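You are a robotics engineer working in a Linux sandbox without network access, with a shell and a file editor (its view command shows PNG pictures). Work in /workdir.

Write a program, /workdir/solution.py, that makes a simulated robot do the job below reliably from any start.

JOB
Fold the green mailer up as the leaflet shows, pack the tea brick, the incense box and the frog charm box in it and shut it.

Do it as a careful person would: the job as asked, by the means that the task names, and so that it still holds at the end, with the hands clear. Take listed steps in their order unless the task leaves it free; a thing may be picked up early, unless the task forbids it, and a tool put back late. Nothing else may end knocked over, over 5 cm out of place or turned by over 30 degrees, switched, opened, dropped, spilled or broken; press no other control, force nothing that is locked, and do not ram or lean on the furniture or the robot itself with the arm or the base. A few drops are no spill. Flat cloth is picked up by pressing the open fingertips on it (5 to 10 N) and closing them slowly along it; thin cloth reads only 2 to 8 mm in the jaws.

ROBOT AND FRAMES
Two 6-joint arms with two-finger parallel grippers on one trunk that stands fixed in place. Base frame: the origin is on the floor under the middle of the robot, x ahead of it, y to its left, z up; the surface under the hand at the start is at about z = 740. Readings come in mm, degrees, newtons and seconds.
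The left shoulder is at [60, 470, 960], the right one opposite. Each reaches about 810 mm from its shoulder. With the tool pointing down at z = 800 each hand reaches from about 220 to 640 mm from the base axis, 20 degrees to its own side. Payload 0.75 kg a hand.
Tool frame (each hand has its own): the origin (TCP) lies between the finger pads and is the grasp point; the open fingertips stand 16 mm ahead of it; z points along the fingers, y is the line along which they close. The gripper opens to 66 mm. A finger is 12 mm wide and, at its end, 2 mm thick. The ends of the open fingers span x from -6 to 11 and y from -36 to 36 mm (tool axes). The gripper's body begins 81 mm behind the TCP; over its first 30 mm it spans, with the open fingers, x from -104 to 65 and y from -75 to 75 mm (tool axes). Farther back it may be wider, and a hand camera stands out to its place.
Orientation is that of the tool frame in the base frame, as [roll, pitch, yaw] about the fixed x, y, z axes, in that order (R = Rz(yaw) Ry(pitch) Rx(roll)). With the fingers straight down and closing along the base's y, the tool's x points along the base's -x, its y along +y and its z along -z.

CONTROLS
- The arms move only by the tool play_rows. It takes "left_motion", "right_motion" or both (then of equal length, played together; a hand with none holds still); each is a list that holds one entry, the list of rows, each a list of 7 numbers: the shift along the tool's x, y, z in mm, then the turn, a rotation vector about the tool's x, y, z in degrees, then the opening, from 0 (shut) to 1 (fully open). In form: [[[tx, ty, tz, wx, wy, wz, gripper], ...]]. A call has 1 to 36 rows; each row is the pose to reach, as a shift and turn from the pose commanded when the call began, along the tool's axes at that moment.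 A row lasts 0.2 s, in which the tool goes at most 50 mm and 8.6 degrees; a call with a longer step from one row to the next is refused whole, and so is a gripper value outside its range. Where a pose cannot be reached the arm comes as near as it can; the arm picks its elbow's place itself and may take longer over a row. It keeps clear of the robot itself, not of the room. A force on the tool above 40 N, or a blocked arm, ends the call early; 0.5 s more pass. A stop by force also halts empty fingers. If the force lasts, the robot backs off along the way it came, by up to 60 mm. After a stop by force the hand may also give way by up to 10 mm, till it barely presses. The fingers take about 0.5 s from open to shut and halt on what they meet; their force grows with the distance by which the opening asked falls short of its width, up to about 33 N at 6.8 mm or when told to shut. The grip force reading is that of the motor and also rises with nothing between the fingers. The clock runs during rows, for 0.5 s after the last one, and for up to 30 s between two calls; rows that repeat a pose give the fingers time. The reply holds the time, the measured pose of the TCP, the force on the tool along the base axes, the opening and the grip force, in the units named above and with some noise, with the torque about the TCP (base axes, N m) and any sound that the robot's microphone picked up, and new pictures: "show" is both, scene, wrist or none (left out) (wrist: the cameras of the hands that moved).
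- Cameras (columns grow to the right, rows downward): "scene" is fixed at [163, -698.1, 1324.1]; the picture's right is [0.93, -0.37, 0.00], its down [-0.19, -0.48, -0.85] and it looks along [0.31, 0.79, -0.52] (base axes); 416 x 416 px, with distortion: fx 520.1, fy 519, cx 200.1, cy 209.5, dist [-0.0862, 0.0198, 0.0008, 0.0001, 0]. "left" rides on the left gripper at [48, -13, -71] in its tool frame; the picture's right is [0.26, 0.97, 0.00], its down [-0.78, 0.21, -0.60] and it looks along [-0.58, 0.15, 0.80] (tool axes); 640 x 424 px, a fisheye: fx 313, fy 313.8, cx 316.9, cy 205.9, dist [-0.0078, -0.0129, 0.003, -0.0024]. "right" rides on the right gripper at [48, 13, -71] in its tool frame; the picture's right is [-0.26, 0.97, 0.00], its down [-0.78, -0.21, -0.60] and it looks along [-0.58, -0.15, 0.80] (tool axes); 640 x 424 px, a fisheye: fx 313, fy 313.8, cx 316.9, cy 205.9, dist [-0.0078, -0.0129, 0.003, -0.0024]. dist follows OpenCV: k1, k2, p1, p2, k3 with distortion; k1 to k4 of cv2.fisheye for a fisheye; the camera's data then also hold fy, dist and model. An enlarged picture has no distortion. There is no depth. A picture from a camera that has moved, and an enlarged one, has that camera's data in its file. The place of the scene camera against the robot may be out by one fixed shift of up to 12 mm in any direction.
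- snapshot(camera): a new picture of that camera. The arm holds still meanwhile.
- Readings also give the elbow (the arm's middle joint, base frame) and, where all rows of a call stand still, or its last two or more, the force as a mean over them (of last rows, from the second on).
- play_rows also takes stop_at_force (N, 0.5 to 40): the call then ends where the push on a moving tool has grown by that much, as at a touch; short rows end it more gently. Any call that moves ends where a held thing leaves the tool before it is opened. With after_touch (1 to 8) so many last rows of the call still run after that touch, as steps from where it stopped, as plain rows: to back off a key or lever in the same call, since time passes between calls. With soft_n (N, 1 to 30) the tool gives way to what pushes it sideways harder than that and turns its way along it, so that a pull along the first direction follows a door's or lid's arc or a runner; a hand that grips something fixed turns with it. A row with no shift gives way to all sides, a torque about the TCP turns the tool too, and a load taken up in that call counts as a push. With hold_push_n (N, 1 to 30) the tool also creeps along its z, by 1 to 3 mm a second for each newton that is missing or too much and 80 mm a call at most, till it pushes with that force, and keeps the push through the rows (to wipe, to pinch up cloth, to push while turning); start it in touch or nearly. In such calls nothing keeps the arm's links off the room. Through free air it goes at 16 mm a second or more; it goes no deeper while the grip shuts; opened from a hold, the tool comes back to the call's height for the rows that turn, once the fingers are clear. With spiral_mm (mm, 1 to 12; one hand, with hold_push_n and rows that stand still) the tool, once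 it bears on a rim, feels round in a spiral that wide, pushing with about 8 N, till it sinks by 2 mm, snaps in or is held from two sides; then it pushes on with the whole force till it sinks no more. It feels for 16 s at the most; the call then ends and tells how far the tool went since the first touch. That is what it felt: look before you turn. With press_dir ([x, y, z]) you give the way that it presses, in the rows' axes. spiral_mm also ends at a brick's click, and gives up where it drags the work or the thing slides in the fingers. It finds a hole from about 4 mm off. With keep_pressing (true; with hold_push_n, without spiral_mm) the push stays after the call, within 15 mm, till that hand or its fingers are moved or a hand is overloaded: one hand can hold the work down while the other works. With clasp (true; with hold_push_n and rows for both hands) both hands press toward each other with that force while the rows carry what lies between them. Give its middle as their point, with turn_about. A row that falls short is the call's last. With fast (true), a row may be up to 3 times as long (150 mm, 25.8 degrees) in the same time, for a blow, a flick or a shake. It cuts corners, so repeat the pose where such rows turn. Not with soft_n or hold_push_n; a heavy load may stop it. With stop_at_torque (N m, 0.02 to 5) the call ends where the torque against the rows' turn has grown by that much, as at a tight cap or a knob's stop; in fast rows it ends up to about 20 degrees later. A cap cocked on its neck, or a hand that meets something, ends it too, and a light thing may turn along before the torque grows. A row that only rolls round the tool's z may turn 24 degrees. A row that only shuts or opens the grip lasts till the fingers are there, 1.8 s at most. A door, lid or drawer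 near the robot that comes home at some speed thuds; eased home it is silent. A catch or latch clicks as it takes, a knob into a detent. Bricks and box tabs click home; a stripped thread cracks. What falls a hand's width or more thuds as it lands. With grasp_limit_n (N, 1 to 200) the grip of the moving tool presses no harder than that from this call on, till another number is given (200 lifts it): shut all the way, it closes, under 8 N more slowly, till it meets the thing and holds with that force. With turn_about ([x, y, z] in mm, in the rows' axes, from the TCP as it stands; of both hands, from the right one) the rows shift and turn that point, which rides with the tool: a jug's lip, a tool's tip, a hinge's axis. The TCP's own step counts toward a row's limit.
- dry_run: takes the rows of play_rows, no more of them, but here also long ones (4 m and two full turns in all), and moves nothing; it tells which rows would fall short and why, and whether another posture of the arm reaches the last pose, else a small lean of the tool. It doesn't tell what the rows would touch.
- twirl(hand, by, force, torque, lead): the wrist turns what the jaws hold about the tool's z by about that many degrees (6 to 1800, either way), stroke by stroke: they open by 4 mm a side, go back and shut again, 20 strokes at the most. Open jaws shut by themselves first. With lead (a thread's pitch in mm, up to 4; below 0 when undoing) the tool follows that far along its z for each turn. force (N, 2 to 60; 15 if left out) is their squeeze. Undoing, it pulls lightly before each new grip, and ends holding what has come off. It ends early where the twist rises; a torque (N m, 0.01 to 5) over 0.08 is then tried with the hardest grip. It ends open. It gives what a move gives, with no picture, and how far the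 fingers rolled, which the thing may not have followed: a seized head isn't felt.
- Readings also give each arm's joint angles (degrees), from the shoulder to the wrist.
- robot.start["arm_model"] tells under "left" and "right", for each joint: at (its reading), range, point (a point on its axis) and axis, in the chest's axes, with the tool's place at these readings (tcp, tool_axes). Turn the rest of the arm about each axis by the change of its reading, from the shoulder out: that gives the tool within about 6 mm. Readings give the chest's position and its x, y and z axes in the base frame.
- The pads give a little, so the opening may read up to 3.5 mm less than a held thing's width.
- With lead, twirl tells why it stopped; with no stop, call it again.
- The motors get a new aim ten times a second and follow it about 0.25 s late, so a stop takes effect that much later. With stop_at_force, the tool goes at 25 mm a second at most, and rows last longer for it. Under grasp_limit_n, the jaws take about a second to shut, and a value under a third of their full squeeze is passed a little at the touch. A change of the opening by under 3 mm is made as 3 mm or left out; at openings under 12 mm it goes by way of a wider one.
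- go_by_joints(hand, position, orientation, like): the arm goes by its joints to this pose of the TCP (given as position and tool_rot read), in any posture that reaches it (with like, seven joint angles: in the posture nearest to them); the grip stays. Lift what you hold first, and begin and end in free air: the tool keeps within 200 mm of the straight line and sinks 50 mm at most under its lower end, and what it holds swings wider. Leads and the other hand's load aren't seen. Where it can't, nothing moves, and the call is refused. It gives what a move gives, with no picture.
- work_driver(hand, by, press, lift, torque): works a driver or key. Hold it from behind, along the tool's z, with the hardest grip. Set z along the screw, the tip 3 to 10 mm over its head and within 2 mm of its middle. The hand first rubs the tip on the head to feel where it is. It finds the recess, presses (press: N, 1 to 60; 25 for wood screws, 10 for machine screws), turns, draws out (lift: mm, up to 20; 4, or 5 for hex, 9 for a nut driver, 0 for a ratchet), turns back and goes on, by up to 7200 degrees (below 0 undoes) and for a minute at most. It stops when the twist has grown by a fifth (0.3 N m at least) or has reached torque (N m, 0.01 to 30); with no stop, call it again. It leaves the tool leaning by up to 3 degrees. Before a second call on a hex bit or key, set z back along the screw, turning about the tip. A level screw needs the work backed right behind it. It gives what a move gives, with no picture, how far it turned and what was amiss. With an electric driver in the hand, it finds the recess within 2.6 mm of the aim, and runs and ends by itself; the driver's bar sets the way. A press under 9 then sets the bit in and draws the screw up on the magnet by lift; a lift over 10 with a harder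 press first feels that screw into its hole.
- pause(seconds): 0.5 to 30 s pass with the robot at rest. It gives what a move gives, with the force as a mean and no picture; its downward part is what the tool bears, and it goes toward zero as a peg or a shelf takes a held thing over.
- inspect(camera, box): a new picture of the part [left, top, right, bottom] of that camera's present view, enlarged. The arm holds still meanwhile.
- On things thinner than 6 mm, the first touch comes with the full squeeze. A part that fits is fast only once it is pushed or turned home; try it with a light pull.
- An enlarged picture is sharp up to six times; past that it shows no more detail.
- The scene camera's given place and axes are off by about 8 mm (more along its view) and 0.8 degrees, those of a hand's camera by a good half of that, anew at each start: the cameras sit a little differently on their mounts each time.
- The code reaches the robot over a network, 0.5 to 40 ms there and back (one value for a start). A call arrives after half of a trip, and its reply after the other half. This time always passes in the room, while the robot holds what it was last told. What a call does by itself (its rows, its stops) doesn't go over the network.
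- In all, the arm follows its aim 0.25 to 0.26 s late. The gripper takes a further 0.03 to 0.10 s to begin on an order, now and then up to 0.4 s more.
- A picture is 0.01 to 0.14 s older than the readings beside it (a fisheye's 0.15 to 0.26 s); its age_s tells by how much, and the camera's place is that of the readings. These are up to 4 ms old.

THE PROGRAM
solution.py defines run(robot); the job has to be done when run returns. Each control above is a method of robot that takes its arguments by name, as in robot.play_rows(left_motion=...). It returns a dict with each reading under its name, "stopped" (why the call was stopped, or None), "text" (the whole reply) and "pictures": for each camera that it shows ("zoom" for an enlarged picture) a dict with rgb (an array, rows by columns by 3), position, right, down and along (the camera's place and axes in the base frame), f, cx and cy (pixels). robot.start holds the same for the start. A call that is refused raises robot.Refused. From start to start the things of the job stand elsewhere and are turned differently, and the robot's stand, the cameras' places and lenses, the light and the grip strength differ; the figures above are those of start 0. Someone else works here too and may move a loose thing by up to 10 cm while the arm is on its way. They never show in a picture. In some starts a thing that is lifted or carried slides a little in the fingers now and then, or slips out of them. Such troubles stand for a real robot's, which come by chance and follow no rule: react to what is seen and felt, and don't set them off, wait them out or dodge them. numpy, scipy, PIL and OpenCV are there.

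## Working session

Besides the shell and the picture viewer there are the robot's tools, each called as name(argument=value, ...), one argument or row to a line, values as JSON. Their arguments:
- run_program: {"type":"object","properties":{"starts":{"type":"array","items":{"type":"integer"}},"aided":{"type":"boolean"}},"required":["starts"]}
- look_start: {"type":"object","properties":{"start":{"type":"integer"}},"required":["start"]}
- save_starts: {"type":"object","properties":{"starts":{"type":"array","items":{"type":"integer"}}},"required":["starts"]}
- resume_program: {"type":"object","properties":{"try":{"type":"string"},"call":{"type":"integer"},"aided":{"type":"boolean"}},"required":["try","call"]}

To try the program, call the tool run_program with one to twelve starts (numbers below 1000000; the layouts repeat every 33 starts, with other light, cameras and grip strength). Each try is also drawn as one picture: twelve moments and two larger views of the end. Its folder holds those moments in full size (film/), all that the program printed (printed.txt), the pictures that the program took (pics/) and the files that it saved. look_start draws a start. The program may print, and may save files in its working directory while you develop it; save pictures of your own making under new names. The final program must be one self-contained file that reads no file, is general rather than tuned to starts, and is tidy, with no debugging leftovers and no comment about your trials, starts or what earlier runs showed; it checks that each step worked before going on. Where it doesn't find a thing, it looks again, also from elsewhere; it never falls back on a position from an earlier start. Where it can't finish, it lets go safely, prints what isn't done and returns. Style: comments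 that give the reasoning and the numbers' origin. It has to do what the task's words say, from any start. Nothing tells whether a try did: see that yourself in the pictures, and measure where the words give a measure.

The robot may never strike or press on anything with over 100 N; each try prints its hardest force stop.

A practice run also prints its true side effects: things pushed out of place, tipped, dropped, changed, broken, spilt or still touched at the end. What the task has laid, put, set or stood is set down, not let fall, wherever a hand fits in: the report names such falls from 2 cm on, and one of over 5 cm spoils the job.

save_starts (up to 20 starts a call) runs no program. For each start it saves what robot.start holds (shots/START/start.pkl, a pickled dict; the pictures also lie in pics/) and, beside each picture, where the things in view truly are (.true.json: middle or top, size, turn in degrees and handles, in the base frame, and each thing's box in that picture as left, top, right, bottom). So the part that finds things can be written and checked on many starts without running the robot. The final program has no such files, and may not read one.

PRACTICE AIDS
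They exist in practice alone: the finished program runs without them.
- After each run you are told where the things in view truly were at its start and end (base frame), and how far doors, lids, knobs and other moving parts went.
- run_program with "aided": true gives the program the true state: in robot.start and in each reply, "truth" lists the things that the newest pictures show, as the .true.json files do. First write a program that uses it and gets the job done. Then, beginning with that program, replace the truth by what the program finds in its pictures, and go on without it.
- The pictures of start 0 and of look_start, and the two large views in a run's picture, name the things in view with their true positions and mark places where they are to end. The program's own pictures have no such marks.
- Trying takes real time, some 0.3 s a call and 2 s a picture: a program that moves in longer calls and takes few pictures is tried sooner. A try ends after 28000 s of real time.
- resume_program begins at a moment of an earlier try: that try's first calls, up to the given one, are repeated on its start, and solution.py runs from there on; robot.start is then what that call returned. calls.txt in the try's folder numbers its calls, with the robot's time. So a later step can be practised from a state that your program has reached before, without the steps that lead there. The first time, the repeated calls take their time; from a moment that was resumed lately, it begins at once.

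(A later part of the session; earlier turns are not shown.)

resume_program(
  try="056_start22",
  call=255,
  aided=true,
)

```text
start 22: the program ran to its end; ended at 813 s after 99 calls; force stops 0; side effects: none; picture: runs/061_start22/film.png
truly, at the start (base frame, mm): green mailer middle [340.0, 6.0, 741.0], turned -85.0 degrees; tea brick middle [444.0, 275.0, 748.0], turned 142.0 degrees; green mailer inside top [344.0, 7.0, 743.0], turned -85.0 degrees; incense box middle [358.0, -316.0, 748.0], turned 128.0 degrees; frog charm box middle [476.0, -252.0, 748.0], turned 73.0 degrees; green mailer left back ear middle [413.0, 120.0, 741.0], turned to 0.0 degrees (shut 90.0, open 0.0); green mailer left outer wall middle [329.0, 128.0, 741.0], turned to -0.0 degrees (shut 90.0, open 0.0); green mailer left wall top middle [326.0, 164.0, 741.0], turned to -0.0 degrees (shut 90.0, open 0.0); green mailer left inner wall middle [323.0, 200.0, 741.0], turned to -0.0 degrees (shut 90.0, open 0.0); green mailer left lid wing middle [496.0, 122.0, 741.0], turned to 0.0 degrees (shut 90.0, open 0.0); green mailer back wall middle [424.0, 14.0, 741.0], turned to -0.0 degrees (shut 90.0, open 0.0); green mailer left front ear middle [248.0, 106.0, 741.0], turned to -0.0 degrees (shut 90.0, open 0.0); green mailer lid middle [506.0, 21.0, 741.0], turned to -0.0 degrees (shut 90.0, open 0.0); green mailer front wall middle [257.0, -1.0, 741.0], turned to 0.0 degrees (shut 90.0, open 0.0); green mailer right inner wall middle [358.0, -188.0, 741.0], turned to -0.0 degrees (shut 90.0, open 0.0); green mailer tuck flap middle [584.0, 28.0, 741.0], turned to -0.0 degrees (shut 90.0, open 0.0)
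truly, at the end (base frame, mm): green mailer middle [378.0, 6.0, 741.0], turned -88.0 degrees; tea brick middle [444.0, 275.0, 748.0], turned 142.0 degrees; green mailer inside top [382.0, 6.0, 743.0], turned -88.0 degrees; incense box middle [358.0, -316.0, 748.0], turned 128.0 degrees; frog charm box middle [476.0, -252.0, 748.0], turned 73.0 degrees; green mailer right front ear middle [342.0, -89.0, 778.0], turned to 66.1 degrees (shut 90.0, open 0.0); green mailer right back ear middle [419.0, -85.0, 777.0], turned to 69.4 degrees (shut 90.0, open 0.0); green mailer left lid wing middle [453.0, 110.0, 854.0], turned to 0.1 degrees (shut 90.0, open 0.0); green mailer right lid wing middle [459.0, -93.0, 854.0], turned to 0.0 degrees (shut 90.0, open 0.0); green mailer right outer wall middle [382.0, -116.0, 742.0], turned to 0.0 degrees (shut 90.0, open 0.0); green mailer right wall top middle [383.0, -153.0, 742.0], turned to 0.2 degrees (shut 90.0, open 0.0); green mailer left front ear middle [337.0, 99.0, 778.0], turned to 65.8 degrees (shut 90.0, open 0.0); green mailer left back ear middle [415.0, 104.0, 777.0], turned to 57.4 degrees (shut 90.0, open 0.0); green mailer lid middle [456.0, 8.0, 854.0], turned to -0.8 degrees (shut 90.0, open 0.0); green mailer right inner wall middle [384.0, -189.0, 742.0], turned to -0.0 degrees (shut 90.0, open 0.0); green mailer front wall middle [320.0, 4.0, 774.0], turned to 75.7 degrees (shut 90.0, open 0.0)
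truly, parts that move: green mailer left back ear turns from 90 (shut) to 0 (open) degrees: 0 at the start, 0 to 86.8 on the way, 57.4 at the end; green mailer left outer wall turns from 90 (shut) to 0 (open) degrees: -0 at the start, -0 to 84.7 on the way, 9.2 at the end; green mailer left wall top turns from 90 (shut) to 0 (open) degrees: -0 at the start, -0 to 30 on the way, 11.6 at the end; green mailer left inner wall turns from 90 (shut) to 0 (open) degrees: -0 at the start, -0 to 37.6 on the way, 16.8 at the end; green mailer left lid wing turns from 90 (shut) to 0 (open) degrees: 0 at the start, 0 to 0.1 on the way, 0.1 at the end; green mailer back wall turns from 90 (shut) to 0 (open) degrees: -0 at the start, -0 to 87.9 on the way, 87.9 at the end; green mailer left front ear turns from 90 (shut) to 0 (open) degrees: -0 at the start, -0 to 68.2 on the way, 65.8 at the end; green mailer lid turns from 90 (shut) to 0 (open) degrees: -0 at the start, -0.8 to 0.2 on the way, -0.8 at the end
, -50) [ 0.2 -0.  -1. ]
   press [ 1.  2. 23.]
part at 21.3 147.3 80.5 miss -0.7 1.7 0.4 F 2 0 -0 gap 66.0 0.1 | oF 0 1 22 | m 384.2 5.6 -0.7 0.0 S+=18.5 T+=20.3 I+=26.4
part at 22.6 41.0 108.6 miss 0.6 1.2 2.8 F -4 4 -1 gap 32.8 0.3 | oF -0 1 21 | m 384.2 5.6 -0.7 0.0 front=67.1 back=65.1 BE+=86.8 S+=84.7 T+=25.8 I+=32.6
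part at 23.2 147.7 156.3 miss 1.2 1.2 3.8 F -4 2 -0 gap 65.8 0.0 | oF 1 1 21 | m 384.3 5.6 -0.8 0.0 T+=12.3 I+=17.1
   choose (90, -24) 6.1
front held at 15.7 300.6 265.7 miss 0.3 -0.5 1.2 F 0 -0 1 gap 65.8 0.1 | oF -1 1 5 | m 383.4 5.1 -1.0 0.0 front=90.1 FE+=65.6 BE+=66.8
risen at 2.3 80.2 75.1 miss 0.0 0.8 -1.0 F 2 -1 -1 gap 65.8 0.0 | oF -0 2 6 | m 383.4 4.8 -1.0 0.0 S+=7.1
risen own 0,1,-1 oth -1,-2,-1 m 383 5 -1 0 | 
alone at 1.5 79.6 75.3 miss -0.8 0.3 -0.8 F -2 3 -1 gap 65.8 0.1 | oF 1 0 0 | m 384.3 3.9 0.1 0.0 front=76.4 back=65.8 S+=17.7
   choose (1, -30) 10.0
ear at 3.1 80.0 76.6 miss 0.2 -0.4 0.5 F -0 0 -2 gap 65.8 0.1 | oF -0 -2 -0 | m 385.0 6.0 -1.2 0.0 
back held at 3.4 79.9 76.9 miss 0.5 -0.5 0.8 F 1 -0 -0 gap 65.8 0.0 | oF -1 1 6 | m 378.0 6.3 2.0 0.0 S+=15.0 FE-=67.5 BE-=71.2
back own 0,-0,1 oth -1,2,1 m 378 6 2 0 | 
over at -0.6 81.8 26.9 miss -0.6 -1.3 1.5 F -2 2 -1 gap 15.8 0.1 | oF -1 2 7 | m 377.9 6.3 1.9 0.0 back=87.2 BE+=63.7 S+=12.9
squeezed at -0.9 81.4 27.2 miss -0.9 -1.6 1.8 F -1 1 -1 gap 0.0 24.9 | oF -1 2 6 | m 377.9 6.3 1.9 0.0 
open at -0.6 81.9 27.5 miss -0.6 -1.1 2.2 F -2 3 -2 gap 33.0 0.1 | oF 1 2 6 | m 378.1 6.6 1.9 0.0 BE+=56.7 S+=9.8 T+=11.6
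lifted at -1.0 84.3 115.9 miss -1.0 1.2 0.5 F -3 4 -2 gap 33.0 0.0 | oF -1 1 5 | m 378.2 6.2 1.9 0.0 FE-=66.7
touch at -0.5 84.0 69.6 miss -0.5 1.0 -0.4 F -2 4 -1 gap 0.0 24.9 | oF -1 1 7 | m 378.0 6.3 2.0 0.0 
4 at -0.6 82.8 69.7 miss -0.6 -0.2 -0.3 F -2 2 -1 gap 0.0 25.4 | oF -1 1 6 | m 378.0 6.3 2.0 0.0 lid=-0.8
8 at -1.5 84.2 68.5 miss -1.5 1.2 -1.5 F 1 -2 2 gap 0.0 25.0 | oF -1 1 6 | m 378.0 6.3 2.0 0.0 
12 at -2.8 85.6 64.1 miss -2.8 2.6 -5.9 F 1 -2 2 gap 0.0 25.0 | oF 0 0 6 | m 378.0 6.3 2.0 0.0 
16 at -4.6 87.8 58.9 miss -4.6 4.8 -11.1 F -0 1 0 gap 0.0 25.1 | oF -1 1 6 | m 378.0 6.3 2.0 0.0 
20 at -6.1 89.7 53.0 miss -6.1 6.7 -17.0 F -1 1 1 gap 0.0 24.8 | oF -1 1 6 | m 378.0 6.3 2.0 0.0 
off at -0.8 83.5 130.7 miss -0.8 0.5 0.7 F -3 4 -2 gap 0.0 25.0 | oF -1 2 5 | m 378.2 6.2 1.9 0.0 back=87.9 tuck=4.3
end at 0.3 83.5 131.7 miss 0.3 0.5 1.7 F -2 2 -1 gap 0.0 24.9 | oF 2 4 0 | m 378.2 6.3 1.8 0.0 front=75.7 BE-=69.4
end own 0,0,2 oth 2,2,0 m 378 6 2 0 |
```

```bash
cd /workdir && head -c 1500 runs/061_start22/printed.txt; ls runs/061_start22/; RUN=061 dev/v.sh 3 520 'v*'
```

```text
   choose (90, 0) 32.0
   pin (12, 10) [ 0.1  0.2 -1. ]
   press [ 6.  8. 24.]
   press [ 2. -0. 10.]
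loaded at 20.4 206.0 3.8 miss -1.4 3.5 -0.8 F -2 12 10 gap 37.3 5.2 | oF 3 -2 22 | m 383.8 5.4 -0.7 0.0 front=68.7 back=67.5 FE+=68.1 BE+=66.8 FE-=69.0 BE-=69.3
up at 16.8 159.5 62.9 miss -5.0 1.7 -7.7 F -4 7 0 gap 2.4 13.0 | oF 2 -1 22 | m 383.6 4.9 -1.0 0.0 S+=15.4 T+=30.0 I+=37.6
rest own 3,1,2 oth 0,-1,-0 m 384 5 -1 0 | S+=0.2 T+=10.0 I+=15.5
   choose (90, -12) 24.9
   pin (10, -50) [ 0.2 -0.  -1. ]
   press [ 1.  2. 23.]
part at 21.3 147.3 80.5 miss -0.7 1.7 0.4 F 2 0 -0 gap 66.0 0.1 | oF 0 1 22 | m 384.2 5.6 -0.7 0.0 S+=18.5 T+=20.3 I+=26.4
part at 22.6 41.0 108.6 miss 0.6 1.2 2.8 F -4 4 -1 gap 32.8 0.3 | oF -0 1 21 | m 384.2 5.6 -0.7 0.0 front=67.1 back=65.1 BE+=86.8 S+=84.7 T+=25.8 I+=32.6
part at 23.2 147.7 156.3 miss 1.2 1.2 3.8 F -4 2 -0 gap 65.8 0.0 | oF 1 1 21 | m 384.3 5.6 -0.8 0.0 T+=12.3 I+=17.1
   choose (90, -24) 6.1
front held at 15.7 300.6 265.7 miss 0.3 -0.5 1.2 F 0 -0 1 gap 65.8 0.1 | oF -1 1 5 | m 383.4 5.1 -1.0 0.0 front=90.1 FE+=65.6 BE+=66.8
risen at 2.3 80.2 75.1 miss 0.0 0.8 -1.0 F 2 -1 -1 gap 65.8 0.0 | oF -0 2 6 | m 383.4 4.8 -1.0 0.0 S+=7.1
risen own 0,1,-1 oth -1,-2,-1 m 383 5 -1 0 | 
alone at 1.5 79.6 75.3 miss -0.8 0.3 -0.8 F -2 3 -1 gap 65.8 0.1 | oF 1 0 0 | m 384.3 3.9 0.1 0.0 front=76.4 back=65.8 S+=17.7
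   choose (1, -30) 10.0
ear at 3.1 80.0 76.6 miss 0.2 -0.4 0.5 F -0 0 -2 gap 65.8 0.1 | oF -0 -2 -0 | m 385.0 6.0 -1.2 0.0 
back held atcalls.txt
film
film.png
log.pkl
marks.txt
pics
printed.txt
solution.py
state_alone.pkl
state_one.pkl
state_side.pkl
state_squeezed.pkl
v20_rest.png
v21_risen.png
v22_back.png
v23_end.png
```

View /workdir/tmp/s.png

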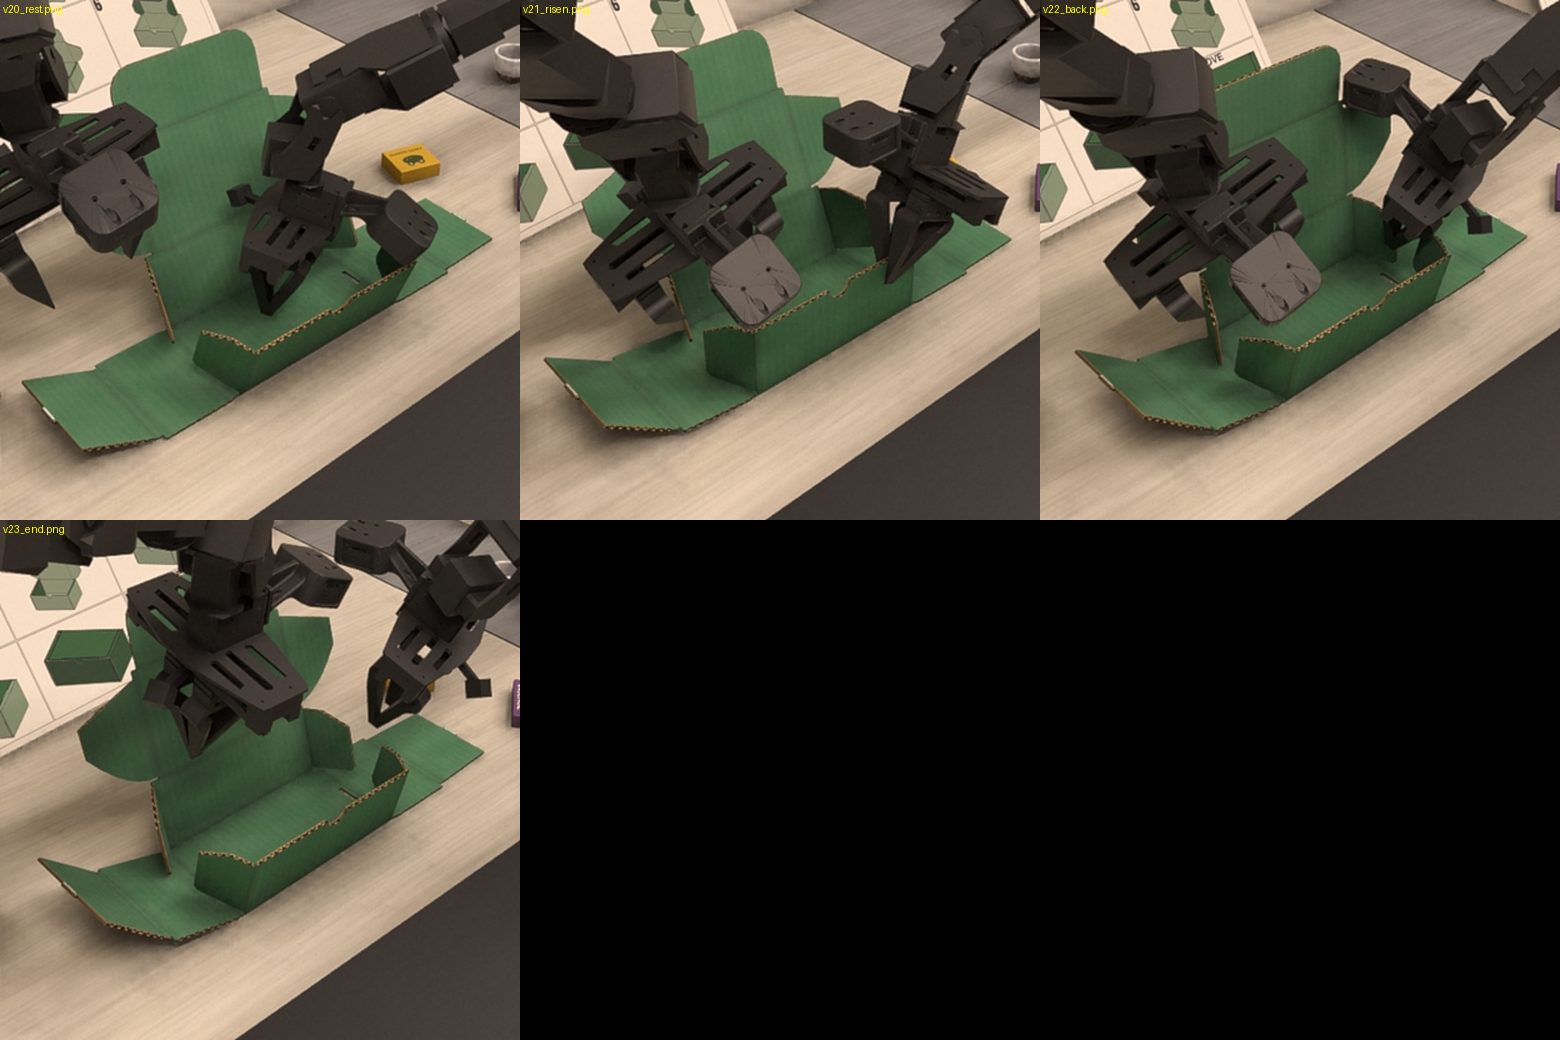

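```bash
cd /workdir/src && cat >> lib.py <<'E'

def hold_walls(b,avoid,force=8):
    arm=b.other; first=(b.fold('front')+b.fold('back'))/2; splay=(b.fold(('front ear',-1))+b.fold(('back ear',-1)))/2
    def stroke(look,lean):
        axes=upright(look,0,-lean); low=np.sign(-axes[2,0]); touch=axes@vec(8.5*low,0,-12); poses=[]
        for angle in [first,*steps(first,92,3)]:
            x,y,z=b.spot(('back ear',-1),vec(WALL+53.5,-EAR-40,1.5),{'back':angle,('back ear',-1):splay})
            poses.append(Pose(vec(0,y,z)-touch,axes,min(2*(x-3)/66,1)))
        return [poses[0].moved(vec(0,-50,25)),poses[0].moved(8*UP),poses[0]],poses
    o={(l,a):stroke(l,a) for l in(90,-90) for a in(50,58,66)}
    enter,pull=o[b.choose(arm,{k:sum(v,[]) for k,v in o.items()},['front','back',('front ear',-1),('back ear',-1)],avoid)]
    b.approach(arm,enter+pull); b.go(arm,*enter[1:],speed=6); b.peek('on ears')
    pull=[p.moved(push=-force*UP*k) for p,k in zip(pull,np.linspace(.6,1,len(pull)))]
    b.go(arm,*pull[:len(pull)//2],speed=4); b.peek('half'); b.go(arm,*pull[len(pull)//2:],speed=4); b.expect({'front':90,'back':90}); b.peek('held')
E
cat > t3.py <<'E'
def trial(b):
    dry=hasattr(b,'acc')
    if dry: b.expect({'front':69,'back':67,('front ear',1):68,('back ear',1):68,('front ear',-1):68,('back ear',-1):68,('side',1):42,('top',1):12,('inner',1):17})
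    b.face(1); b.locate()
    rise,over=roll_poses(b); rise,over=rise+over[:5],over[5:]
    b.pin([(0,-60),(0,-110),(0,-140)],rise+over)
    b.approach(b.own,rise+over); b.go(b.own,*rise[1:],speed=10); b.peek('risen')
    b.expect({('side',1):90,('top',1):50,('inner',1):50})
    b.lift_off(b.other,80*UP); b.peek('alone'); b.mark('alone'); b.locate()
    hold_walls(b,b.sweep(b.own,[rise[-1]]+over)); b.show('held')
    b.go(b.own,*over,speed=10); b.peek('over')
    b.go(b.own,*[over[-1].moved(grip=0)]*3); b.peek('squeezed'); b.mark('squeezed')
    b.go(b.own,*[over[-1].moved(grip=.5)]*3); b.peek('open'); b.lift_off(b.own,90*UP); b.peek('lifted')
    press_top(b,(8,16)); b.lift_off(b.other,vec(0,-40,40)); b.peek('end'); b.show('end'); b.mark('one')
E
M=385,8,0 python3 dry.py t3.py; ST=061/side ./mk.sh t3.py
```

```text
   pin (0, -110) [ 0.   0.6 -0.8]
   choose (90, 50) 22.0
held       left ease/deck/hand/table [ 28  76  50 120] right ease/deck/hand/table [ 30 128  50  28]
end        left ease/deck/hand/table [ 39  65  50 102] right ease/deck/hand/table [ 39 131  50  62]
cpu 2061_start22 ['side 303']
```

resume_program(
  try="061_start22",
  call=303,
  aided=true,
)

```text
start 22: the program ran to its end; ended at 807 s after 40 calls; force stops 0; side effects: post box left roll is still touched; post box left inner is still touched; post box right front ear is still touched; picture: runs/062_start22/film.png
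truly, at the start (base frame, mm): green mailer middle [340.0, 6.0, 741.0], turned -85.0 degrees; tea brick middle [444.0, 275.0, 748.0], turned 142.0 degrees; green mailer inside top [344.0, 7.0, 743.0], turned -85.0 degrees; incense box middle [358.0, -316.0, 748.0], turned 128.0 degrees; frog charm box middle [476.0, -252.0, 748.0], turned 73.0 degrees; green mailer left back ear middle [413.0, 120.0, 741.0], turned to 0.0 degrees (shut 90.0, open 0.0); green mailer left outer wall middle [329.0, 128.0, 741.0], turned to -0.0 degrees (shut 90.0, open 0.0); green mailer left wall top middle [326.0, 164.0, 741.0], turned to -0.0 degrees (shut 90.0, open 0.0); green mailer left inner wall middle [323.0, 200.0, 741.0], turned to -0.0 degrees (shut 90.0, open 0.0); green mailer left lid wing middle [496.0, 122.0, 741.0], turned to 0.0 degrees (shut 90.0, open 0.0); green mailer back wall middle [424.0, 14.0, 741.0], turned to -0.0 degrees (shut 90.0, open 0.0); green mailer left front ear middle [248.0, 106.0, 741.0], turned to -0.0 degrees (shut 90.0, open 0.0); green mailer lid middle [506.0, 21.0, 741.0], turned to -0.0 degrees (shut 90.0, open 0.0); green mailer front wall middle [257.0, -1.0, 741.0], turned to 0.0 degrees (shut 90.0, open 0.0); green mailer right inner wall middle [358.0, -188.0, 741.0], turned to -0.0 degrees (shut 90.0, open 0.0); green mailer tuck flap middle [584.0, 28.0, 741.0], turned to -0.0 degrees (shut 90.0, open 0.0)
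truly, at the end (base frame, mm): green mailer middle [338.0, -14.0, 784.0], turned -82.0 degrees; tea brick middle [444.0, 275.0, 748.0], turned 142.0 degrees; green mailer inside top [341.0, -14.0, 781.0], turned -82.0 degrees; incense box middle [358.0, -316.0, 748.0], turned 128.0 degrees; frog charm box middle [476.0, -252.0, 748.0], turned 73.0 degrees; green mailer left wall top middle [382.0, 90.0, 822.0], turned to -21.4 degrees (shut 90.0, open 0.0); green mailer left front ear middle [335.0, 72.0, 837.0], turned to 87.1 degrees (shut 90.0, open 0.0); green mailer left outer wall middle [352.0, 81.0, 802.0], turned to 84.1 degrees (shut 90.0, open 0.0); green mailer right front ear middle [358.0, -91.0, 838.0], turned to 105.6 degrees (shut 90.0, open 0.0); green mailer right back ear middle [411.0, -103.0, 760.0], turned to 53.8 degrees (shut 90.0, open 0.0); green mailer left inner wall middle [401.0, 66.0, 832.0], turned to 88.3 degrees (shut 90.0, open 0.0); green mailer right outer wall middle [356.0, -135.0, 785.0], turned to 1.5 degrees (shut 90.0, open 0.0); green mailer left back ear middle [384.0, 80.0, 764.0], turned to 85.9 degrees (shut 90.0, open 0.0); green mailer right wall top middle [362.0, -171.0, 785.0], turned to -0.8 degrees (shut 90.0, open 0.0); green mailer back wall middle [398.0, -6.0, 742.0], turned to 57.8 degrees (shut 90.0, open 0.0); green mailer front wall middle [331.0, -15.0, 852.0], turned to 71.6 degrees (shut 90.0, open 0.0)
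truly, parts that move: green mailer left back ear turns from 90 (shut) to 0 (open) degrees: 0 at the start, 0 to 95.8 on the way, 85.9 at the end; green mailer left outer wall turns from 90 (shut) to 0 (open) degrees: -0 at the start, -0 to 93.4 on the way, 84.1 at the end; green mailer left wall top turns from 90 (shut) to 0 (open) degrees: -0 at the start, -62.5 to 68.6 on the way, -21.4 at the end; green mailer left inner wall turns from 90 (shut) to 0 (open) degrees: -0 at the start, -0 to 158.2 on the way, 88.3 at the end; green mailer left lid wing turns from 90 (shut) to 0 (open) degrees: 0 at the start, 0 to 0.1 on the way, 0.1 at the end; green mailer back wall turns from 90 (shut) to 0 (open) degrees: -0 at the start, -0 to 67.5 on the way, 57.8 at the end; green mailer left front ear turns from 90 (shut) to 0 (open) degrees: -0 at the start, -0 to 111.8 on the way, 87.1 at the end; green mailer lid turns from 90 (shut) to 0 (open) degrees: -0 at the start, -0 to 0.2 on the way, 0.2 at the end
   pin (0, -110) [-0.3  0.5 -0.8]
   press [ 5.  6. 25.]
risen at 1.9 74.3 66.7 miss 0.7 -0.7 1.9 F 0 0 1 gap 57.5 0.0 | oF 3 5 24 | m 385.6 7.7 -0.3 0.0 FE+=89.8 BE+=89.8 S+=90.2 T+=55.4 I+=39.0
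alone at 2.1 74.1 67.1 miss 0.9 -1.0 2.3 F -0 0 1 gap 57.5 0.1 | oF -1 -1 -0 | m 385.6 7.7 -0.4 0.0 
   choose (90, 50) 22.0
on ears at 1.3 71.7 67.8 miss 0.9 -1.3 3.0 F 0 -1 1 gap 57.5 0.1 | oF 0 -0 0 | m 385.6 7.4 -0.5 0.0 I+=37.2
half at 1.4 71.7 67.9 miss 1.1 -1.3 3.1 F -0 -0 1 gap 57.4 0.2 | oF 1 -0 5 | m 385.6 7.4 -0.5 0.0 front=72.0 FE-=67.5 BE-=68.4
held at 1.5 71.7 68.0 miss 1.1 -1.3 3.2 F 1 1 0 gap 57.4 0.0 | oF 1 0 -1 | m 384.9 7.5 -1.3 0.0 front=73.0 S+=89.5
held own 1,-1,3 oth -4,-5,-11 m 385 7 -1 0 | 
over at 0.9 78.6 29.5 miss 0.9 -4.5 4.1 F 2 -5 2 gap 13.8 1.9 | oF 1 0 -2 | m 384.6 4.4 -1.7 0.0 back=65.9 T+=68.6 I+=105.1
squeezed at 0.9 79.8 29.1 miss 0.9 -3.3 3.7 F 1 -2 1 gap 8.5 15.6 | oF 0 -0 -0 | m 384.6 3.6 -1.7 0.0 front=71.3 I+=112.0 FE-=68.9
open at 0.5 80.1 28.8 miss 0.5 -3.0 3.4 F -0 -2 -1 gap 33.6 0.2 | oF 0 0 -1 | m 383.6 13.6 -2.9 0.0 FE+=88.8 BE+=88.6 S+=88.3 T+=57.7 I+=95.5
lifted at 0.6 82.4 116.7 miss 0.6 -0.7 1.3 F 1 -1 -1 gap 32.9 0.5 | oF -0 -0 -0 | m 365.4 22.0 1.3 37.0 FE+=87.9 BE+=87.5 S+=86.0 T+=49.4 I+=85.4 BE-=60.7 S-=4.6 T-=2.2 I-=1.9
! 340 ['stopped in row 1 (left hand): the held thing left the tool; the commanded pose is now the measured one']
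FAIL 342 Trouble('a move was cut short: stopped in row 1 (left hand): the held thing left the tool; the commanded pose is now the measured one') ['trial:1356', 'press_top:1325', 'go:652', 'play:649']
ERR own -0,0,-0 oth 0,0,0 m 338 -14 8 57 | back=57.8 FE+=87.1 BE+=85.9 S+=84.1 T+=-21.4 I+=88.3 FE-=105.7 BE-=53.8 S-=1.5 T-=-0.8 I-=-1.3
```

```bash
cd /workdir && RUN=062 dev/v.sh 2 700 'v*held*'
```

```text
(no output)
```

View /workdir/tmp/s.png

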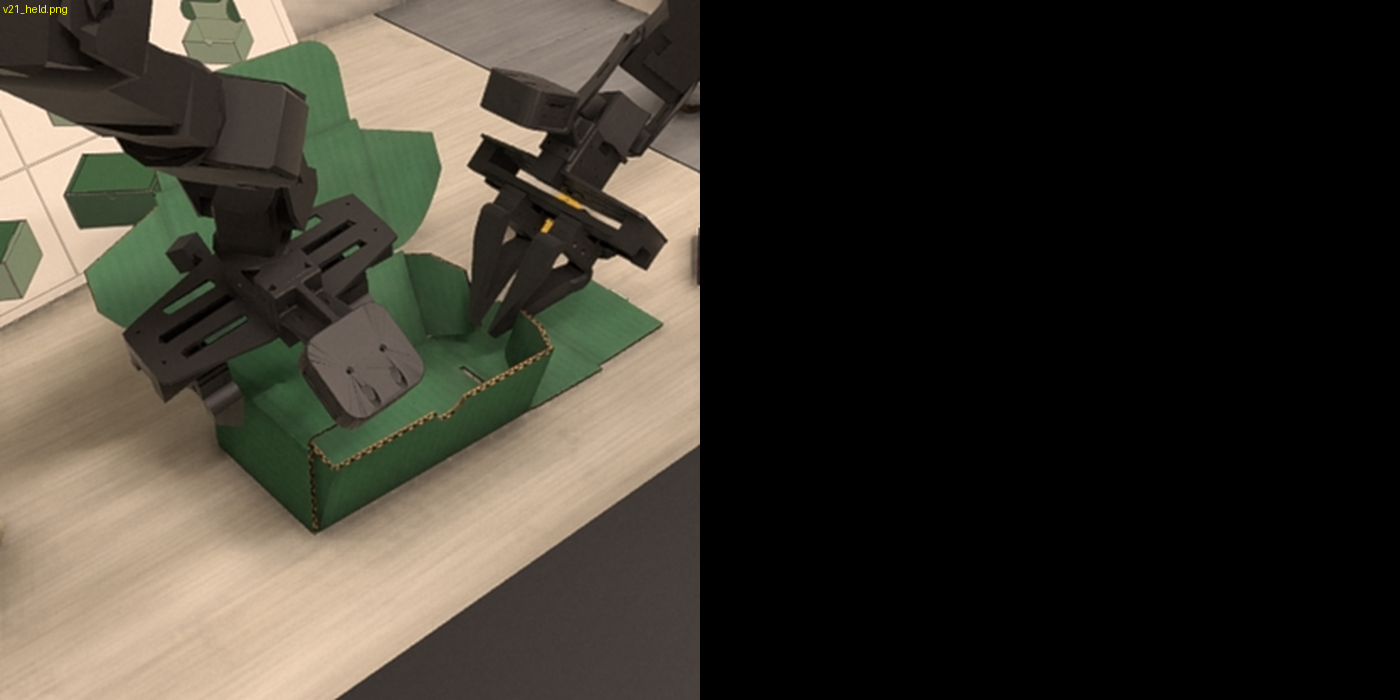

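```bash
cd /workdir/src && python3 - <<'E'
s=open('lib.py').read()
i=s.index("    pull=[p.moved(push=-force*UP*k)")
s=s[:i]+'''    def pk(t): b.peek(t); print('    holder',b.where(arm).at.round(1),(b.where(arm).at-b.aim(arm).at).round(1),arm.gap)
    b.go(arm,*[pull[0].moved(push=-force*UP*k) for k in(.3,.6,1,1)]); pk('pressed')
    pull=[p.moved(push=-force*UP) for p in pull for _ in(0,1)]; n=len(pull)//4+1
    for k in range(0,len(pull),n): b.go(arm,*pull[k:k+n],speed=4); pk(k)
    b.expect({'front':90,'back':90})
'''
open('lib.py','w').write(s)
E
cat > t3.py <<'E'
def trial(b):
    b.face(1); b.locate(); b.expect({'front':67,'back':66})
    m=b.mailer; b.expect({('side',1):42,('top',1):12,('inner',1):17}); rise,over=roll_poses(b); rise,over=rise+over[:5],over[5:]; b.mailer=m
    hold_walls(b,b.sweep(b.own,[rise[-1]]+over),10); b.show('held')
    if b.true_folds()['front']<80: return
    b.go(b.own,*over,speed=10); b.peek('over')
    b.go(b.own,*[over[-1].moved(grip=0)]*3); b.peek('squeezed'); b.mark('squeezed')
    b.go(b.own,*[over[-1].moved(grip=.5)]*3); b.peek('open'); b.lift_off(b.own,90*UP); b.peek('lifted')
    press_top(b,(8,16)); b.lift_off(b.other,vec(0,-40,40)); b.peek('end'); b.show('end'); b.mark('one')
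E
ST=062/alone ./mk.sh t3.py
```

```text
062_start22 ['alone 317']
```

resume_program(
  try="062_start22",
  call=317,
  aided=true,
)

```text
start 22: the program ran to its end; ended at 795 s after 20 calls; force stops 0; side effects: post box left side is still touched; post box left inner is still touched; post box right front ear is still touched; picture: runs/063_start22/film.png
truly, at the start (base frame, mm): green mailer middle [340.0, 6.0, 741.0], turned -85.0 degrees; tea brick middle [444.0, 275.0, 748.0], turned 142.0 degrees; green mailer inside top [344.0, 7.0, 743.0], turned -85.0 degrees; incense box middle [358.0, -316.0, 748.0], turned 128.0 degrees; frog charm box middle [476.0, -252.0, 748.0], turned 73.0 degrees; green mailer left back ear middle [413.0, 120.0, 741.0], turned to 0.0 degrees (shut 90.0, open 0.0); green mailer left outer wall middle [329.0, 128.0, 741.0], turned to -0.0 degrees (shut 90.0, open 0.0); green mailer left wall top middle [326.0, 164.0, 741.0], turned to -0.0 degrees (shut 90.0, open 0.0); green mailer left inner wall middle [323.0, 200.0, 741.0], turned to -0.0 degrees (shut 90.0, open 0.0); green mailer left lid wing middle [496.0, 122.0, 741.0], turned to 0.0 degrees (shut 90.0, open 0.0); green mailer back wall middle [424.0, 14.0, 741.0], turned to -0.0 degrees (shut 90.0, open 0.0); green mailer left front ear middle [248.0, 106.0, 741.0], turned to -0.0 degrees (shut 90.0, open 0.0); green mailer lid middle [506.0, 21.0, 741.0], turned to -0.0 degrees (shut 90.0, open 0.0); green mailer front wall middle [257.0, -1.0, 741.0], turned to 0.0 degrees (shut 90.0, open 0.0); green mailer right inner wall middle [358.0, -188.0, 741.0], turned to -0.0 degrees (shut 90.0, open 0.0); green mailer tuck flap middle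 [584.0, 28.0, 741.0], turned to -0.0 degrees (shut 90.0, open 0.0)
truly, at the end (base frame, mm): green mailer middle [383.0, 4.0, 741.0], turned -93.0 degrees; tea brick middle [444.0, 275.0, 748.0], turned 142.0 degrees; green mailer inside top [387.0, 4.0, 743.0], turned -93.0 degrees; incense box middle [358.0, -316.0, 748.0], turned 128.0 degrees; frog charm box middle [476.0, -252.0, 748.0], turned 73.0 degrees; green mailer left inner wall middle [387.0, 82.0, 778.0], turned to 98.0 degrees (shut 90.0, open 0.0); green mailer left outer wall middle [388.0, 93.0, 775.0], turned to 89.3 degrees (shut 90.0, open 0.0); green mailer left wall top middle [388.0, 90.0, 810.0], turned to 74.1 degrees (shut 90.0, open 0.0); green mailer left front ear middle [353.0, 91.0, 777.0], turned to 89.3 degrees (shut 90.0, open 0.0); green mailer right front ear middle [340.0, -90.0, 776.0], turned to 59.5 degrees (shut 90.0, open 0.0); green mailer right back ear middle [422.0, -91.0, 779.0], turned to 67.4 degrees (shut 90.0, open 0.0); green mailer right outer wall middle [376.0, -117.0, 742.0], turned to 0.0 degrees (shut 90.0, open 0.0); green mailer right wall top middle [374.0, -154.0, 742.0], turned to 0.2 degrees (shut 90.0, open 0.0); green mailer front wall middle [326.0, 8.0, 774.0], turned to 79.4 degrees (shut 90.0, open 0.0); green mailer back wall middle [446.0, 1.0, 773.0], turned to 67.1 degrees (shut 90.0, open 0.0); green mailer right lid wing middle [473.0, -102.0, 848.0], turned to 0.0 degrees (shut 90.0, open 0.0)
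truly, parts that move: green mailer left back ear turns from 90 (shut) to 0 (open) degrees: 0 at the start, 0 to 93.2 on the way, 89.1 at the end; green mailer left outer wall turns from 90 (shut) to 0 (open) degrees: -0 at the start, -0 to 91.7 on the way, 89.3 at the end; green mailer left wall top turns from 90 (shut) to 0 (open) degrees: -0 at the start, -0 to 74.5 on the way, 74.1 at the end; green mailer left inner wall turns from 90 (shut) to 0 (open) degrees: -0 at the start, -0 to 98 on the way, 98 at the end; green mailer left lid wing turns from 90 (shut) to 0 (open) degrees: 0 at the start, 0 to 0.1 on the way, 0.1 at the end; green mailer back wall turns from 90 (shut) to 0 (open) degrees: -0 at the start, -0 to 67.1 on the way, 67.1 at the end; green mailer left front ear turns from 90 (shut) to 0 (open) degrees: -0 at the start, -0 to 93.5 on the way, 89.3 at the end; green mailer lid turns from 90 (shut) to 0 (open) degrees: -0 at the start, -0 to 0.2 on the way, 0.2 at the end
   choose (90, 50) 22.0
on ears at 1.2 71.7 67.8 miss 0.9 -1.3 3.0 F -0 -0 1 gap 57.5 0.0 | oF 1 1 1 | m 385.6 7.4 -0.5 0.0 I+=37.2
pressed at 1.3 71.7 67.9 miss 1.0 -1.3 3.0 F 1 -0 1 gap 57.5 0.2 | oF -1 -2 10 | m 385.6 7.4 -0.5 0.0 
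    holder [ -0.9 -84.7  64.1] [-0.9 -0.2 -0.2] 64.3
0 at 1.4 71.7 68.0 miss 1.0 -1.3 3.2 F 0 0 0 gap 57.5 0.0 | oF -1 -2 8 | m 385.6 7.7 -0.4 0.0 front=71.7 FE-=68.3
    holder [ -0.2 -85.4  63.2] [-0.2 -0.9  0.5] 56.9
6 at 1.5 71.7 68.1 miss 1.1 -1.3 3.2 F -1 -0 1 gap 57.5 0.1 | oF 1 -3 12 | m 385.6 7.7 -0.4 0.0 front=77.3 S+=89.5 T+=56.2 FE-=65.0 BE-=67.5
    holder [  1.7 -87.8  58.6] [ 1.7 -3.3 -0.6] 38.4
12 at 1.5 71.7 68.1 miss 1.1 -1.3 3.3 F 0 1 1 gap 57.5 0.1 | oF 1 -3 6 | m 383.4 9.1 -3.0 0.0 front=89.6 I+=35.4 FE-=59.3
    holder [  0.4 -89.2  48.9] [ 0.4 -4.7 -5.5] 21.4
18 at 1.5 71.6 68.1 miss 1.1 -1.4 3.3 F 1 0 1 gap 57.5 0.0 | oF 1 1 -1 | m 383.4 9.1 -3.0 0.0 front=80.2
    holder [ -4.6 -90.1  40.2] [ -4.6  -5.6 -12.3] 16.8
held own 1,-1,3 oth -5,-6,-12 m 383 9 -3 0 | 
! 334 ['stopped in row 19 (left hand): the held thing left the tool; the commanded pose is now the measured one']
FAIL 336 Trouble('a move was cut short: stopped in row 19 (left hand): the held thing left the tool; the commanded pose is now the measured one') ['trial:1351', 'go:652', 'play:649']
ERR own -0,0,-0 oth 0,0,0 m 383 4 -3 0 | front=79.4 back=67.1 BE+=89.1 T+=74.1 I+=98.0
```

```bash
cd /workdir/src && cat t1.py t4.py; python3 - <<'E'
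s=open('g_fold.py').read()
i,j=s.index("    def fold_ear(self"),s.index("    def raise_side(self")
s=s[:i]+'''    def fold_ear(self, wall, top):
        """Sweeps an ear in with the shut hand, which lies well over to pass under the lid's wing. The push ends low
        on the ear, where it has little leverage to bend the wall back."""
        arm, ear, way = self.own, (wall + ' ear', 1), PANELS[wall][1][0]
        self.locate()

        def stroke_for(look, lean, heading):
            poses = []
            for angle in [-35, *steps(-35, top, 6)]:
                shape = {ear: angle, wall: np.interp(angle, (-10, 50, 100, 150), (self.fold(wall), 85, 78, 68))}
                point = vec(way * (WALL + np.interp(angle, (80, 140), (27, 15))), EAR + 33, -2)
                axes = upright(look, 0, np.interp(angle, (60, top), (55, lean)))
                poses.append(Pose(self.spot(ear, point, shape), rz(way * np.interp(angle, (0, 70, top), (-25, 0, heading))) @ axes))
            leave = poses[:-int((top - 65) / 6):-1]
            return [poses[0].moved(-60 * poses[0].axes[:, 2]), *poses], leave + [leave[-1].moved(vec(0, 40, 40))]
        ends = [(40, 45), (30, 60)] if wall == 'back' else [(28, 20), (20, 35)]
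        options = {(look, 0, *end): stroke_for(look, *end) for look in range(0, 360, 30) for end in ends}
        look = self.choose(arm, {look: a + b for look, (a, b) in options.items()}, ['front', 'back', ear])
        push, leave = options[look]
        self.pin([(0, -40), (0, -110), (0, -140)], push + leave)
        self.approach(arm, push + leave)
        self.go(arm, *push[:len(push) // 2], speed=10)
        self.peek('half')
        self.go(arm, *push[len(push) // 2:], speed=10)
        self.peek('in')
        self.report_view('in')
        self.go(arm, *leave)
        self.expect({ear: set_after(top)})
        self.report_view('rest')

'''+s[j:]
open('g_fold.py','w').write(s)
E
cat > t3.py <<'E'
def trial(b):
    if hasattr(b,'acc'): b.expect({'front':76,'back':76})
    for s in(1,-1):
        b.face(s); b.fold_ear('back',174); b.fold_ear('front',174)
    b.mark('ears')
E
M=385,8,0 python3 dry.py t3.py; ST=049/square ./mk.sh t3.py
```

```text
def trial(b):
    t=time.process_time(); b.survey(); b.tie(); print('cpu',time.process_time()-t,'off',b.off,b.true_place())
    for a in b.arms.values(): print(a.errors)
    b.mark('cal')
def trial(b):
    for yaw in (0,-20,20):
      b.mailer=Mailer(385,0,yaw)
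      for look,fw in ((180,0),(180,12),(180,25),(0,25),(0,35)):
        o=[]
        for lean,at in ((42,(0,170,100)),(42,(0,65,85)),(20,(0,60,70)),(0,(0,80,25))):
            ps=b.own.postures(*b.to_base(Pose(at,turn(-fw*Y)@upright(look,0,lean))))
            o.append(' / '.join(' '.join('%d'%x for x in q[3:]) for q in ps))
        print(yaw,look,fw,' | '.join(o))
   choose (150, 0, 40, 45) 3.2983022149921433
   pin (0, -40) [ 0.2  0.1 -1. ]Traceback (most recent call last):
  File "/workdir/src/dry.py", line 30, in <module>
    t=time.time(); trial(Dry()); print('cpu %.0f'%(time.time()-t))
                   ~~~~~^^^^^^^
  File "/workdir/tmp/all.py", line 1350, in trial
    b.face(s); b.fold_ear('back',174); b.fold_ear('front',174)
               ~~~~~~~~~~^^^^^^^^^^^^
  File "/workdir/tmp/all.py", line 1085, in fold_ear
    self.approach(arm, push + leave)
    ~~~~~~~~~~~~~^^^^^^^^^^^^^^^^^^^
  File "/workdir/tmp/all.py", line 719, in approach
    raise Trouble(f'the {arm.name} hand cannot make its stroke')
Trouble: the left hand cannot make its stroke
049_start22 ['square 197']
```

```bash
cd /workdir/src && cat > t4.py <<'E'
def trial(b):
  b.expect({'front':76,'back':76})
  for wall in('back','front'):
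    arm, ear, way = b.own, (wall + ' ear', 1), PANELS[wall][1][0]
    if wall=='front': b.expect({('back ear',1):89})
    for ang,wl,u in((-35,76,27),(50,85,27),(110,76,20),(174,68,15)):
      shape={ear:ang,wall:wl}; P=b.spot(ear,vec(way*(WALL+u),EAR+33,-2),shape); C=b.shaped(shape).cloud([ear] if wall=='front' else [ear,'back']); C=C[C[:,2]>748]; C=C[np.linalg.norm(C-b.mailer.origin-b.frame@P,axis=1)>28]
      n=-b.placed(ear,shape)[0][:,2]; print(wall,ang,P.round())
      for lean in(15,25,35,45,55):
        o=[]
        for h in(-25,0,20,40,60,90):
          best=(-9,0,0,0)
          for look in range(0,360,30):
            ax=rz(way*h)@upright(look,0,lean); at=b.to_base(Pose(P,ax)); e=max(map(arm.ease,arm.postures(*at)),default=0); pts=hand_points(*at,0)
            c=min(hand_distance(*at,0,C),deck_distance(pts)-7,pts[-len(BODY_POINTS):,2].min()-TABLE); best=max(best,(min(e,c+12),look,e,c))
          o.append('%3d:e%2d c%2d n%4.1f'%(*best[1:],-ax[:,2]@n))
        print('  ',lean,' | '.join(o))
E
M=385,8,0 python3 dry.py t4.py
```

```text
back -35 [ 78. 110.  22.]
   15 330:e36 c 0 n-0.2 | 330:e40 c 0 n-0.3 | 330:e42 c 0 n-0.4 | 330:e39 c 0 n-0.4 | 330:e39 c 0 n-0.4 | 330:e42 c 0 n-0.4
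   25 330:e36 c 0 n-0.3 | 330:e42 c 0 n-0.4 | 330:e30 c 0 n-0.5 | 330:e22 c 0 n-0.6 | 330:e23 c 0 n-0.6 | 330:e37 c 0 n-0.5
   35 330:e34 c 0 n-0.3 | 330:e40 c 0 n-0.5 | 330:e24 c 0 n-0.6 | 300:e 8 c 0 n-0.7 | 240:e10 c 0 n-0.7 |  60:e33 c 0 n-0.6
   45 270:e32 c 6 n-0.3 | 270:e41 c 4 n-0.5 |  60:e26 c 7 n-0.7 |  60:e15 c 5 n-0.8 |  90:e16 c 8 n-0.8 | 240:e36 c 4 n-0.7
   55 240:e29 c19 n-0.3 | 270:e39 c18 n-0.6 | 270:e36 c19 n-0.8 | 270:e30 c19 n-0.9 | 300:e30 c14 n-0.9 | 270:e41 c12 n-0.8
back 50 [ 30. 109.  30.]
   15 330:e44 c 0 n 0.2 | 330:e43 c 0 n 0.1 | 330:e37 c 0 n 0.1 | 330:e34 c 0 n-0.0 | 300:e35 c 7 n-0.1 | 270:e43 c10 n-0.2
   25 330:e44 c 0 n 0.4 | 330:e37 c 0 n 0.3 | 330:e25 c 1 n 0.2 | 300:e18 c 9 n 0.0 | 300:e21 c18 n-0.1 |  90:e36 c14 n-0.3
   35 330:e42 c 0 n 0.5 | 330:e35 c 0 n 0.4 | 330:e19 c 9 n 0.2 | 330:e 4 c19 n 0.1 | 210:e11 c 8 n-0.1 |  90:e34 c13 n-0.4
   45 330:e39 c 0 n 0.6 | 300:e39 c 9 n 0.5 |  90:e25 c15 n 0.3 |  90:e17 c20 n 0.1 | 120:e20 c11 n-0.2 | 330:e38 c 0 n-0.5
   55 300:e36 c 9 n 0.8 | 300:e44 c22 n 0.6 | 300:e37 c27 n 0.4 | 180:e34 c16 n 0.1 | 150:e35 c 1 n-0.2 | 330:e45 c 0 n-0.6
back 110 [24. 77. 29.]
   15 330:e41 c 0 n 0.3 |   0:e45 c 3 n 0.3 |   0:e39 c 2 n 0.3 | 150:e36 c 9 n 0.3 | 120:e37 c16 n 0.3 |  90:e44 c21 n 0.2
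   25 330:e41 c 0 n 0.4 |   0:e37 c 3 n 0.5 | 120:e25 c 9 n 0.5 | 330:e20 c12 n 0.5 | 240:e24 c13 n 0.4 |  90:e40 c25 n 0.2
   35 330:e40 c 0 n 0.5 |   0:e34 c 4 n 0.6 |   0:e18 c11 n 0.6 | 270:e 4 c13 n 0.6 | 210:e14 c 6 n 0.5 |  90:e38 c 8 n 0.3
   45 330:e38 c 0 n 0.6 |   0:e37 c 5 n 0.7 | 120:e22 c18 n 0.8 |  90:e14 c 5 n 0.7 | 330:e19 c 0 n 0.6 | 330:e41 c 0 n 0.3
   55 330:e34 c 0 n 0.6 |   0:e43 c 6 n 0.8 | 300:e34 c16 n 0.9 | 150:e32 c 0 n 0.8 | 330:e33 c 0 n 0.7 | 330:e42 c 0 n 0.3
back 174 [50. 52. 18.]
   15 330:e33 c 0 n 0.3 | 330:e37 c 0 n 0.4 | 330:e39 c 0 n 0.5 | 150:e40 c 0 n 0.5 | 120:e40 c 6 n 0.6 |  90:e37 c11 n 0.6
   25 330:e34 c 0 n 0.2 | 330:e40 c 0 n 0.4 | 330:e29 c 0 n 0.5 | 150:e23 c 9 n 0.6 | 150:e27 c18 n 0.7 |  90:e39 c19 n 0.7
   35 330:e33 c 0 n 0.1 | 330:e36 c 0 n 0.4 | 120:e19 c 1 n 0.5 | 270:e 7 c 1 n 0.7 | 270:e16 c10 n 0.8 |  90:e40 c12 n 0.8
   45 330:e31 c 0 n 0.1 | 330:e37 c 0 n 0.3 | 120:e21 c 7 n 0.6 |  90:e11 c 0 n 0.7 | 120:e18 c 3 n 0.9 |  90:e38 c 2 n 0.9
   55 330:e27 c 0 n-0.0 | 330:e37 c 0 n 0.3 | 300:e32 c 9 n 0.6 | 300:e27 c 2 n 0.8 | 330:e30 c 0 n 0.9 | 330:e36 c 0 n 1.0
front -35 [-78. 110.  22.]
   15 270:e25 c14 n-0.2 |  90:e29 c17 n-0.3 | 120:e36 c17 n-0.4 | 150:e44 c14 n-0.4 | 150:e51 c11 n-0.4 | 180:e47 c 5 n-0.4
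   25 300:e10 c18 n-0.3 | 330:e23 c15 n-0.4 | 120:e35 c23 n-0.5 | 150:e46 c18 n-0.6 | 150:e48 c15 n-0.6 | 150:e41 c 5 n-0.5
   35  90:e12 c13 n-0.3 |  30:e25 c27 n-0.5 | 120:e38 c26 n-0.6 | 150:e49 c23 n-0.7 | 150:e44 c18 n-0.7 | 120:e35 c 2 n-0.6
   45  30:e28 c19 n-0.3 |  30:e34 c24 n-0.5 | 240:e45 c27 n-0.7 | 240:e46 c24 n-0.8 | 150:e39 c19 n-0.8 | 330:e29 c 0 n-0.7
   55 300:e45 c15 n-0.3 | 270:e46 c23 n-0.6 | 270:e47 c23 n-0.8 | 270:e41 c23 n-0.9 | 240:e34 c17 n-0.9 | 330:e21 c 0 n-0.8
front 50 [-30. 109.  30.]
   15 300:e30 c18 n 0.2 |  60:e36 c23 n 0.1 |  60:e43 c24 n 0.1 | 240:e49 c20 n-0.0 | 270:e46 c21 n-0.1 | 270:e43 c16 n-0.2
   25 300:e16 c22 n 0.4 | 300:e30 c24 n 0.3 | 150:e41 c28 n 0.2 | 210:e41 c20 n 0.0 | 240:e36 c11 n-0.1 | 270:e37 c 6 n-0.3
   35  30:e11 c26 n 0.5 |   0:e29 c18 n 0.4 | 150:e43 c29 n 0.2 | 240:e45 c17 n 0.1 | 180:e39 c 0 n-0.1 | 330:e29 c 0 n-0.4
   45  90:e24 c24 n 0.6 |  30:e36 c27 n 0.5 | 180:e48 c28 n 0.3 | 150:e41 c14 n 0.1 | 330:e34 c 0 n-0.2 | 330:e21 c 0 n-0.5
   55 270:e39 c27 n 0.8 | 270:e45 c28 n 0.6 | 300:e44 c27 n 0.4 | 210:e37 c13 n 0.1 | 330:e28 c 0 n-0.2 | 330:e 0 c 0 n-0.6
front 110 [-24.  77.  29.]
   15  60:e32 c13 n 0.3 | 270:e39 c20 n 0.3 | 210:e45 c20 n 0.3 | 210:e34 c16 n 0.3 | 240:e42 c14 n 0.3 | 300:e37 c13 n 0.2
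   25 270:e18 c10 n 0.4 | 270:e31 c20 n 0.5 | 180:e42 c17 n 0.5 | 210:e40 c11 n 0.5 | 240:e39 c 5 n 0.4 | 270:e31 c 0 n 0.2
   35   0:e10 c14 n 0.5 | 270:e28 c20 n 0.6 | 180:e43 c16 n 0.6 | 180:e42 c 3 n 0.6 | 330:e34 c 0 n 0.5 | 330:e23 c 0 n 0.3
   45  90:e21 c10 n 0.6 | 180:e33 c20 n 0.7 | 180:e45 c16 n 0.8 | 330:e38 c 0 n 0.7 | 330:e29 c 0 n 0.6 | 330:e 0 c 0 n 0.3
   55   0:e36 c14 n 0.6 | 270:e43 c20 n 0.8 | 180:e42 c14 n 0.9 | 330:e33 c 0 n 0.8 | 330:e24 c 0 n 0.7 | 330:e 0 c 0 n 0.3
front 174 [-50.  52.  18.]
   15 330:e32 c 0 n 0.3 |   0:e37 c 3 n 0.4 |  90:e43 c 3 n 0.5 | 120:e44 c 7 n 0.5 | 330:e40 c 8 n 0.6 | 180:e36 c10 n 0.6
   25 330:e16 c 0 n 0.2 |   0:e28 c 2 n 0.4 |  90:e39 c 5 n 0.5 | 210:e42 c 8 n 0.6 | 210:e36 c 9 n 0.7 | 240:e28 c10 n 0.7
   35  30:e 7 c 0 n 0.1 |   0:e25 c 1 n 0.4 |  90:e40 c 6 n 0.5 | 270:e41 c 6 n 0.7 | 210:e35 c 0 n 0.8 | 330:e22 c 0 n 0.8
   45 330:e20 c 0 n 0.1 | 330:e31 c 0 n 0.3 | 270:e44 c 6 n 0.6 | 240:e38 c 0 n 0.7 | 330:e29 c 0 n 0.9 | 330:e 0 c 0 n 0.9
   55 330:e36 c 0 n-0.0 | 330:e41 c 0 n 0.3 | 270:e41 c 5 n 0.6 | 330:e33 c 0 n 0.8 | 330:e24 c 0 n 0.9 | 330:e 0 c 0 n 1.0
cpu 1
```

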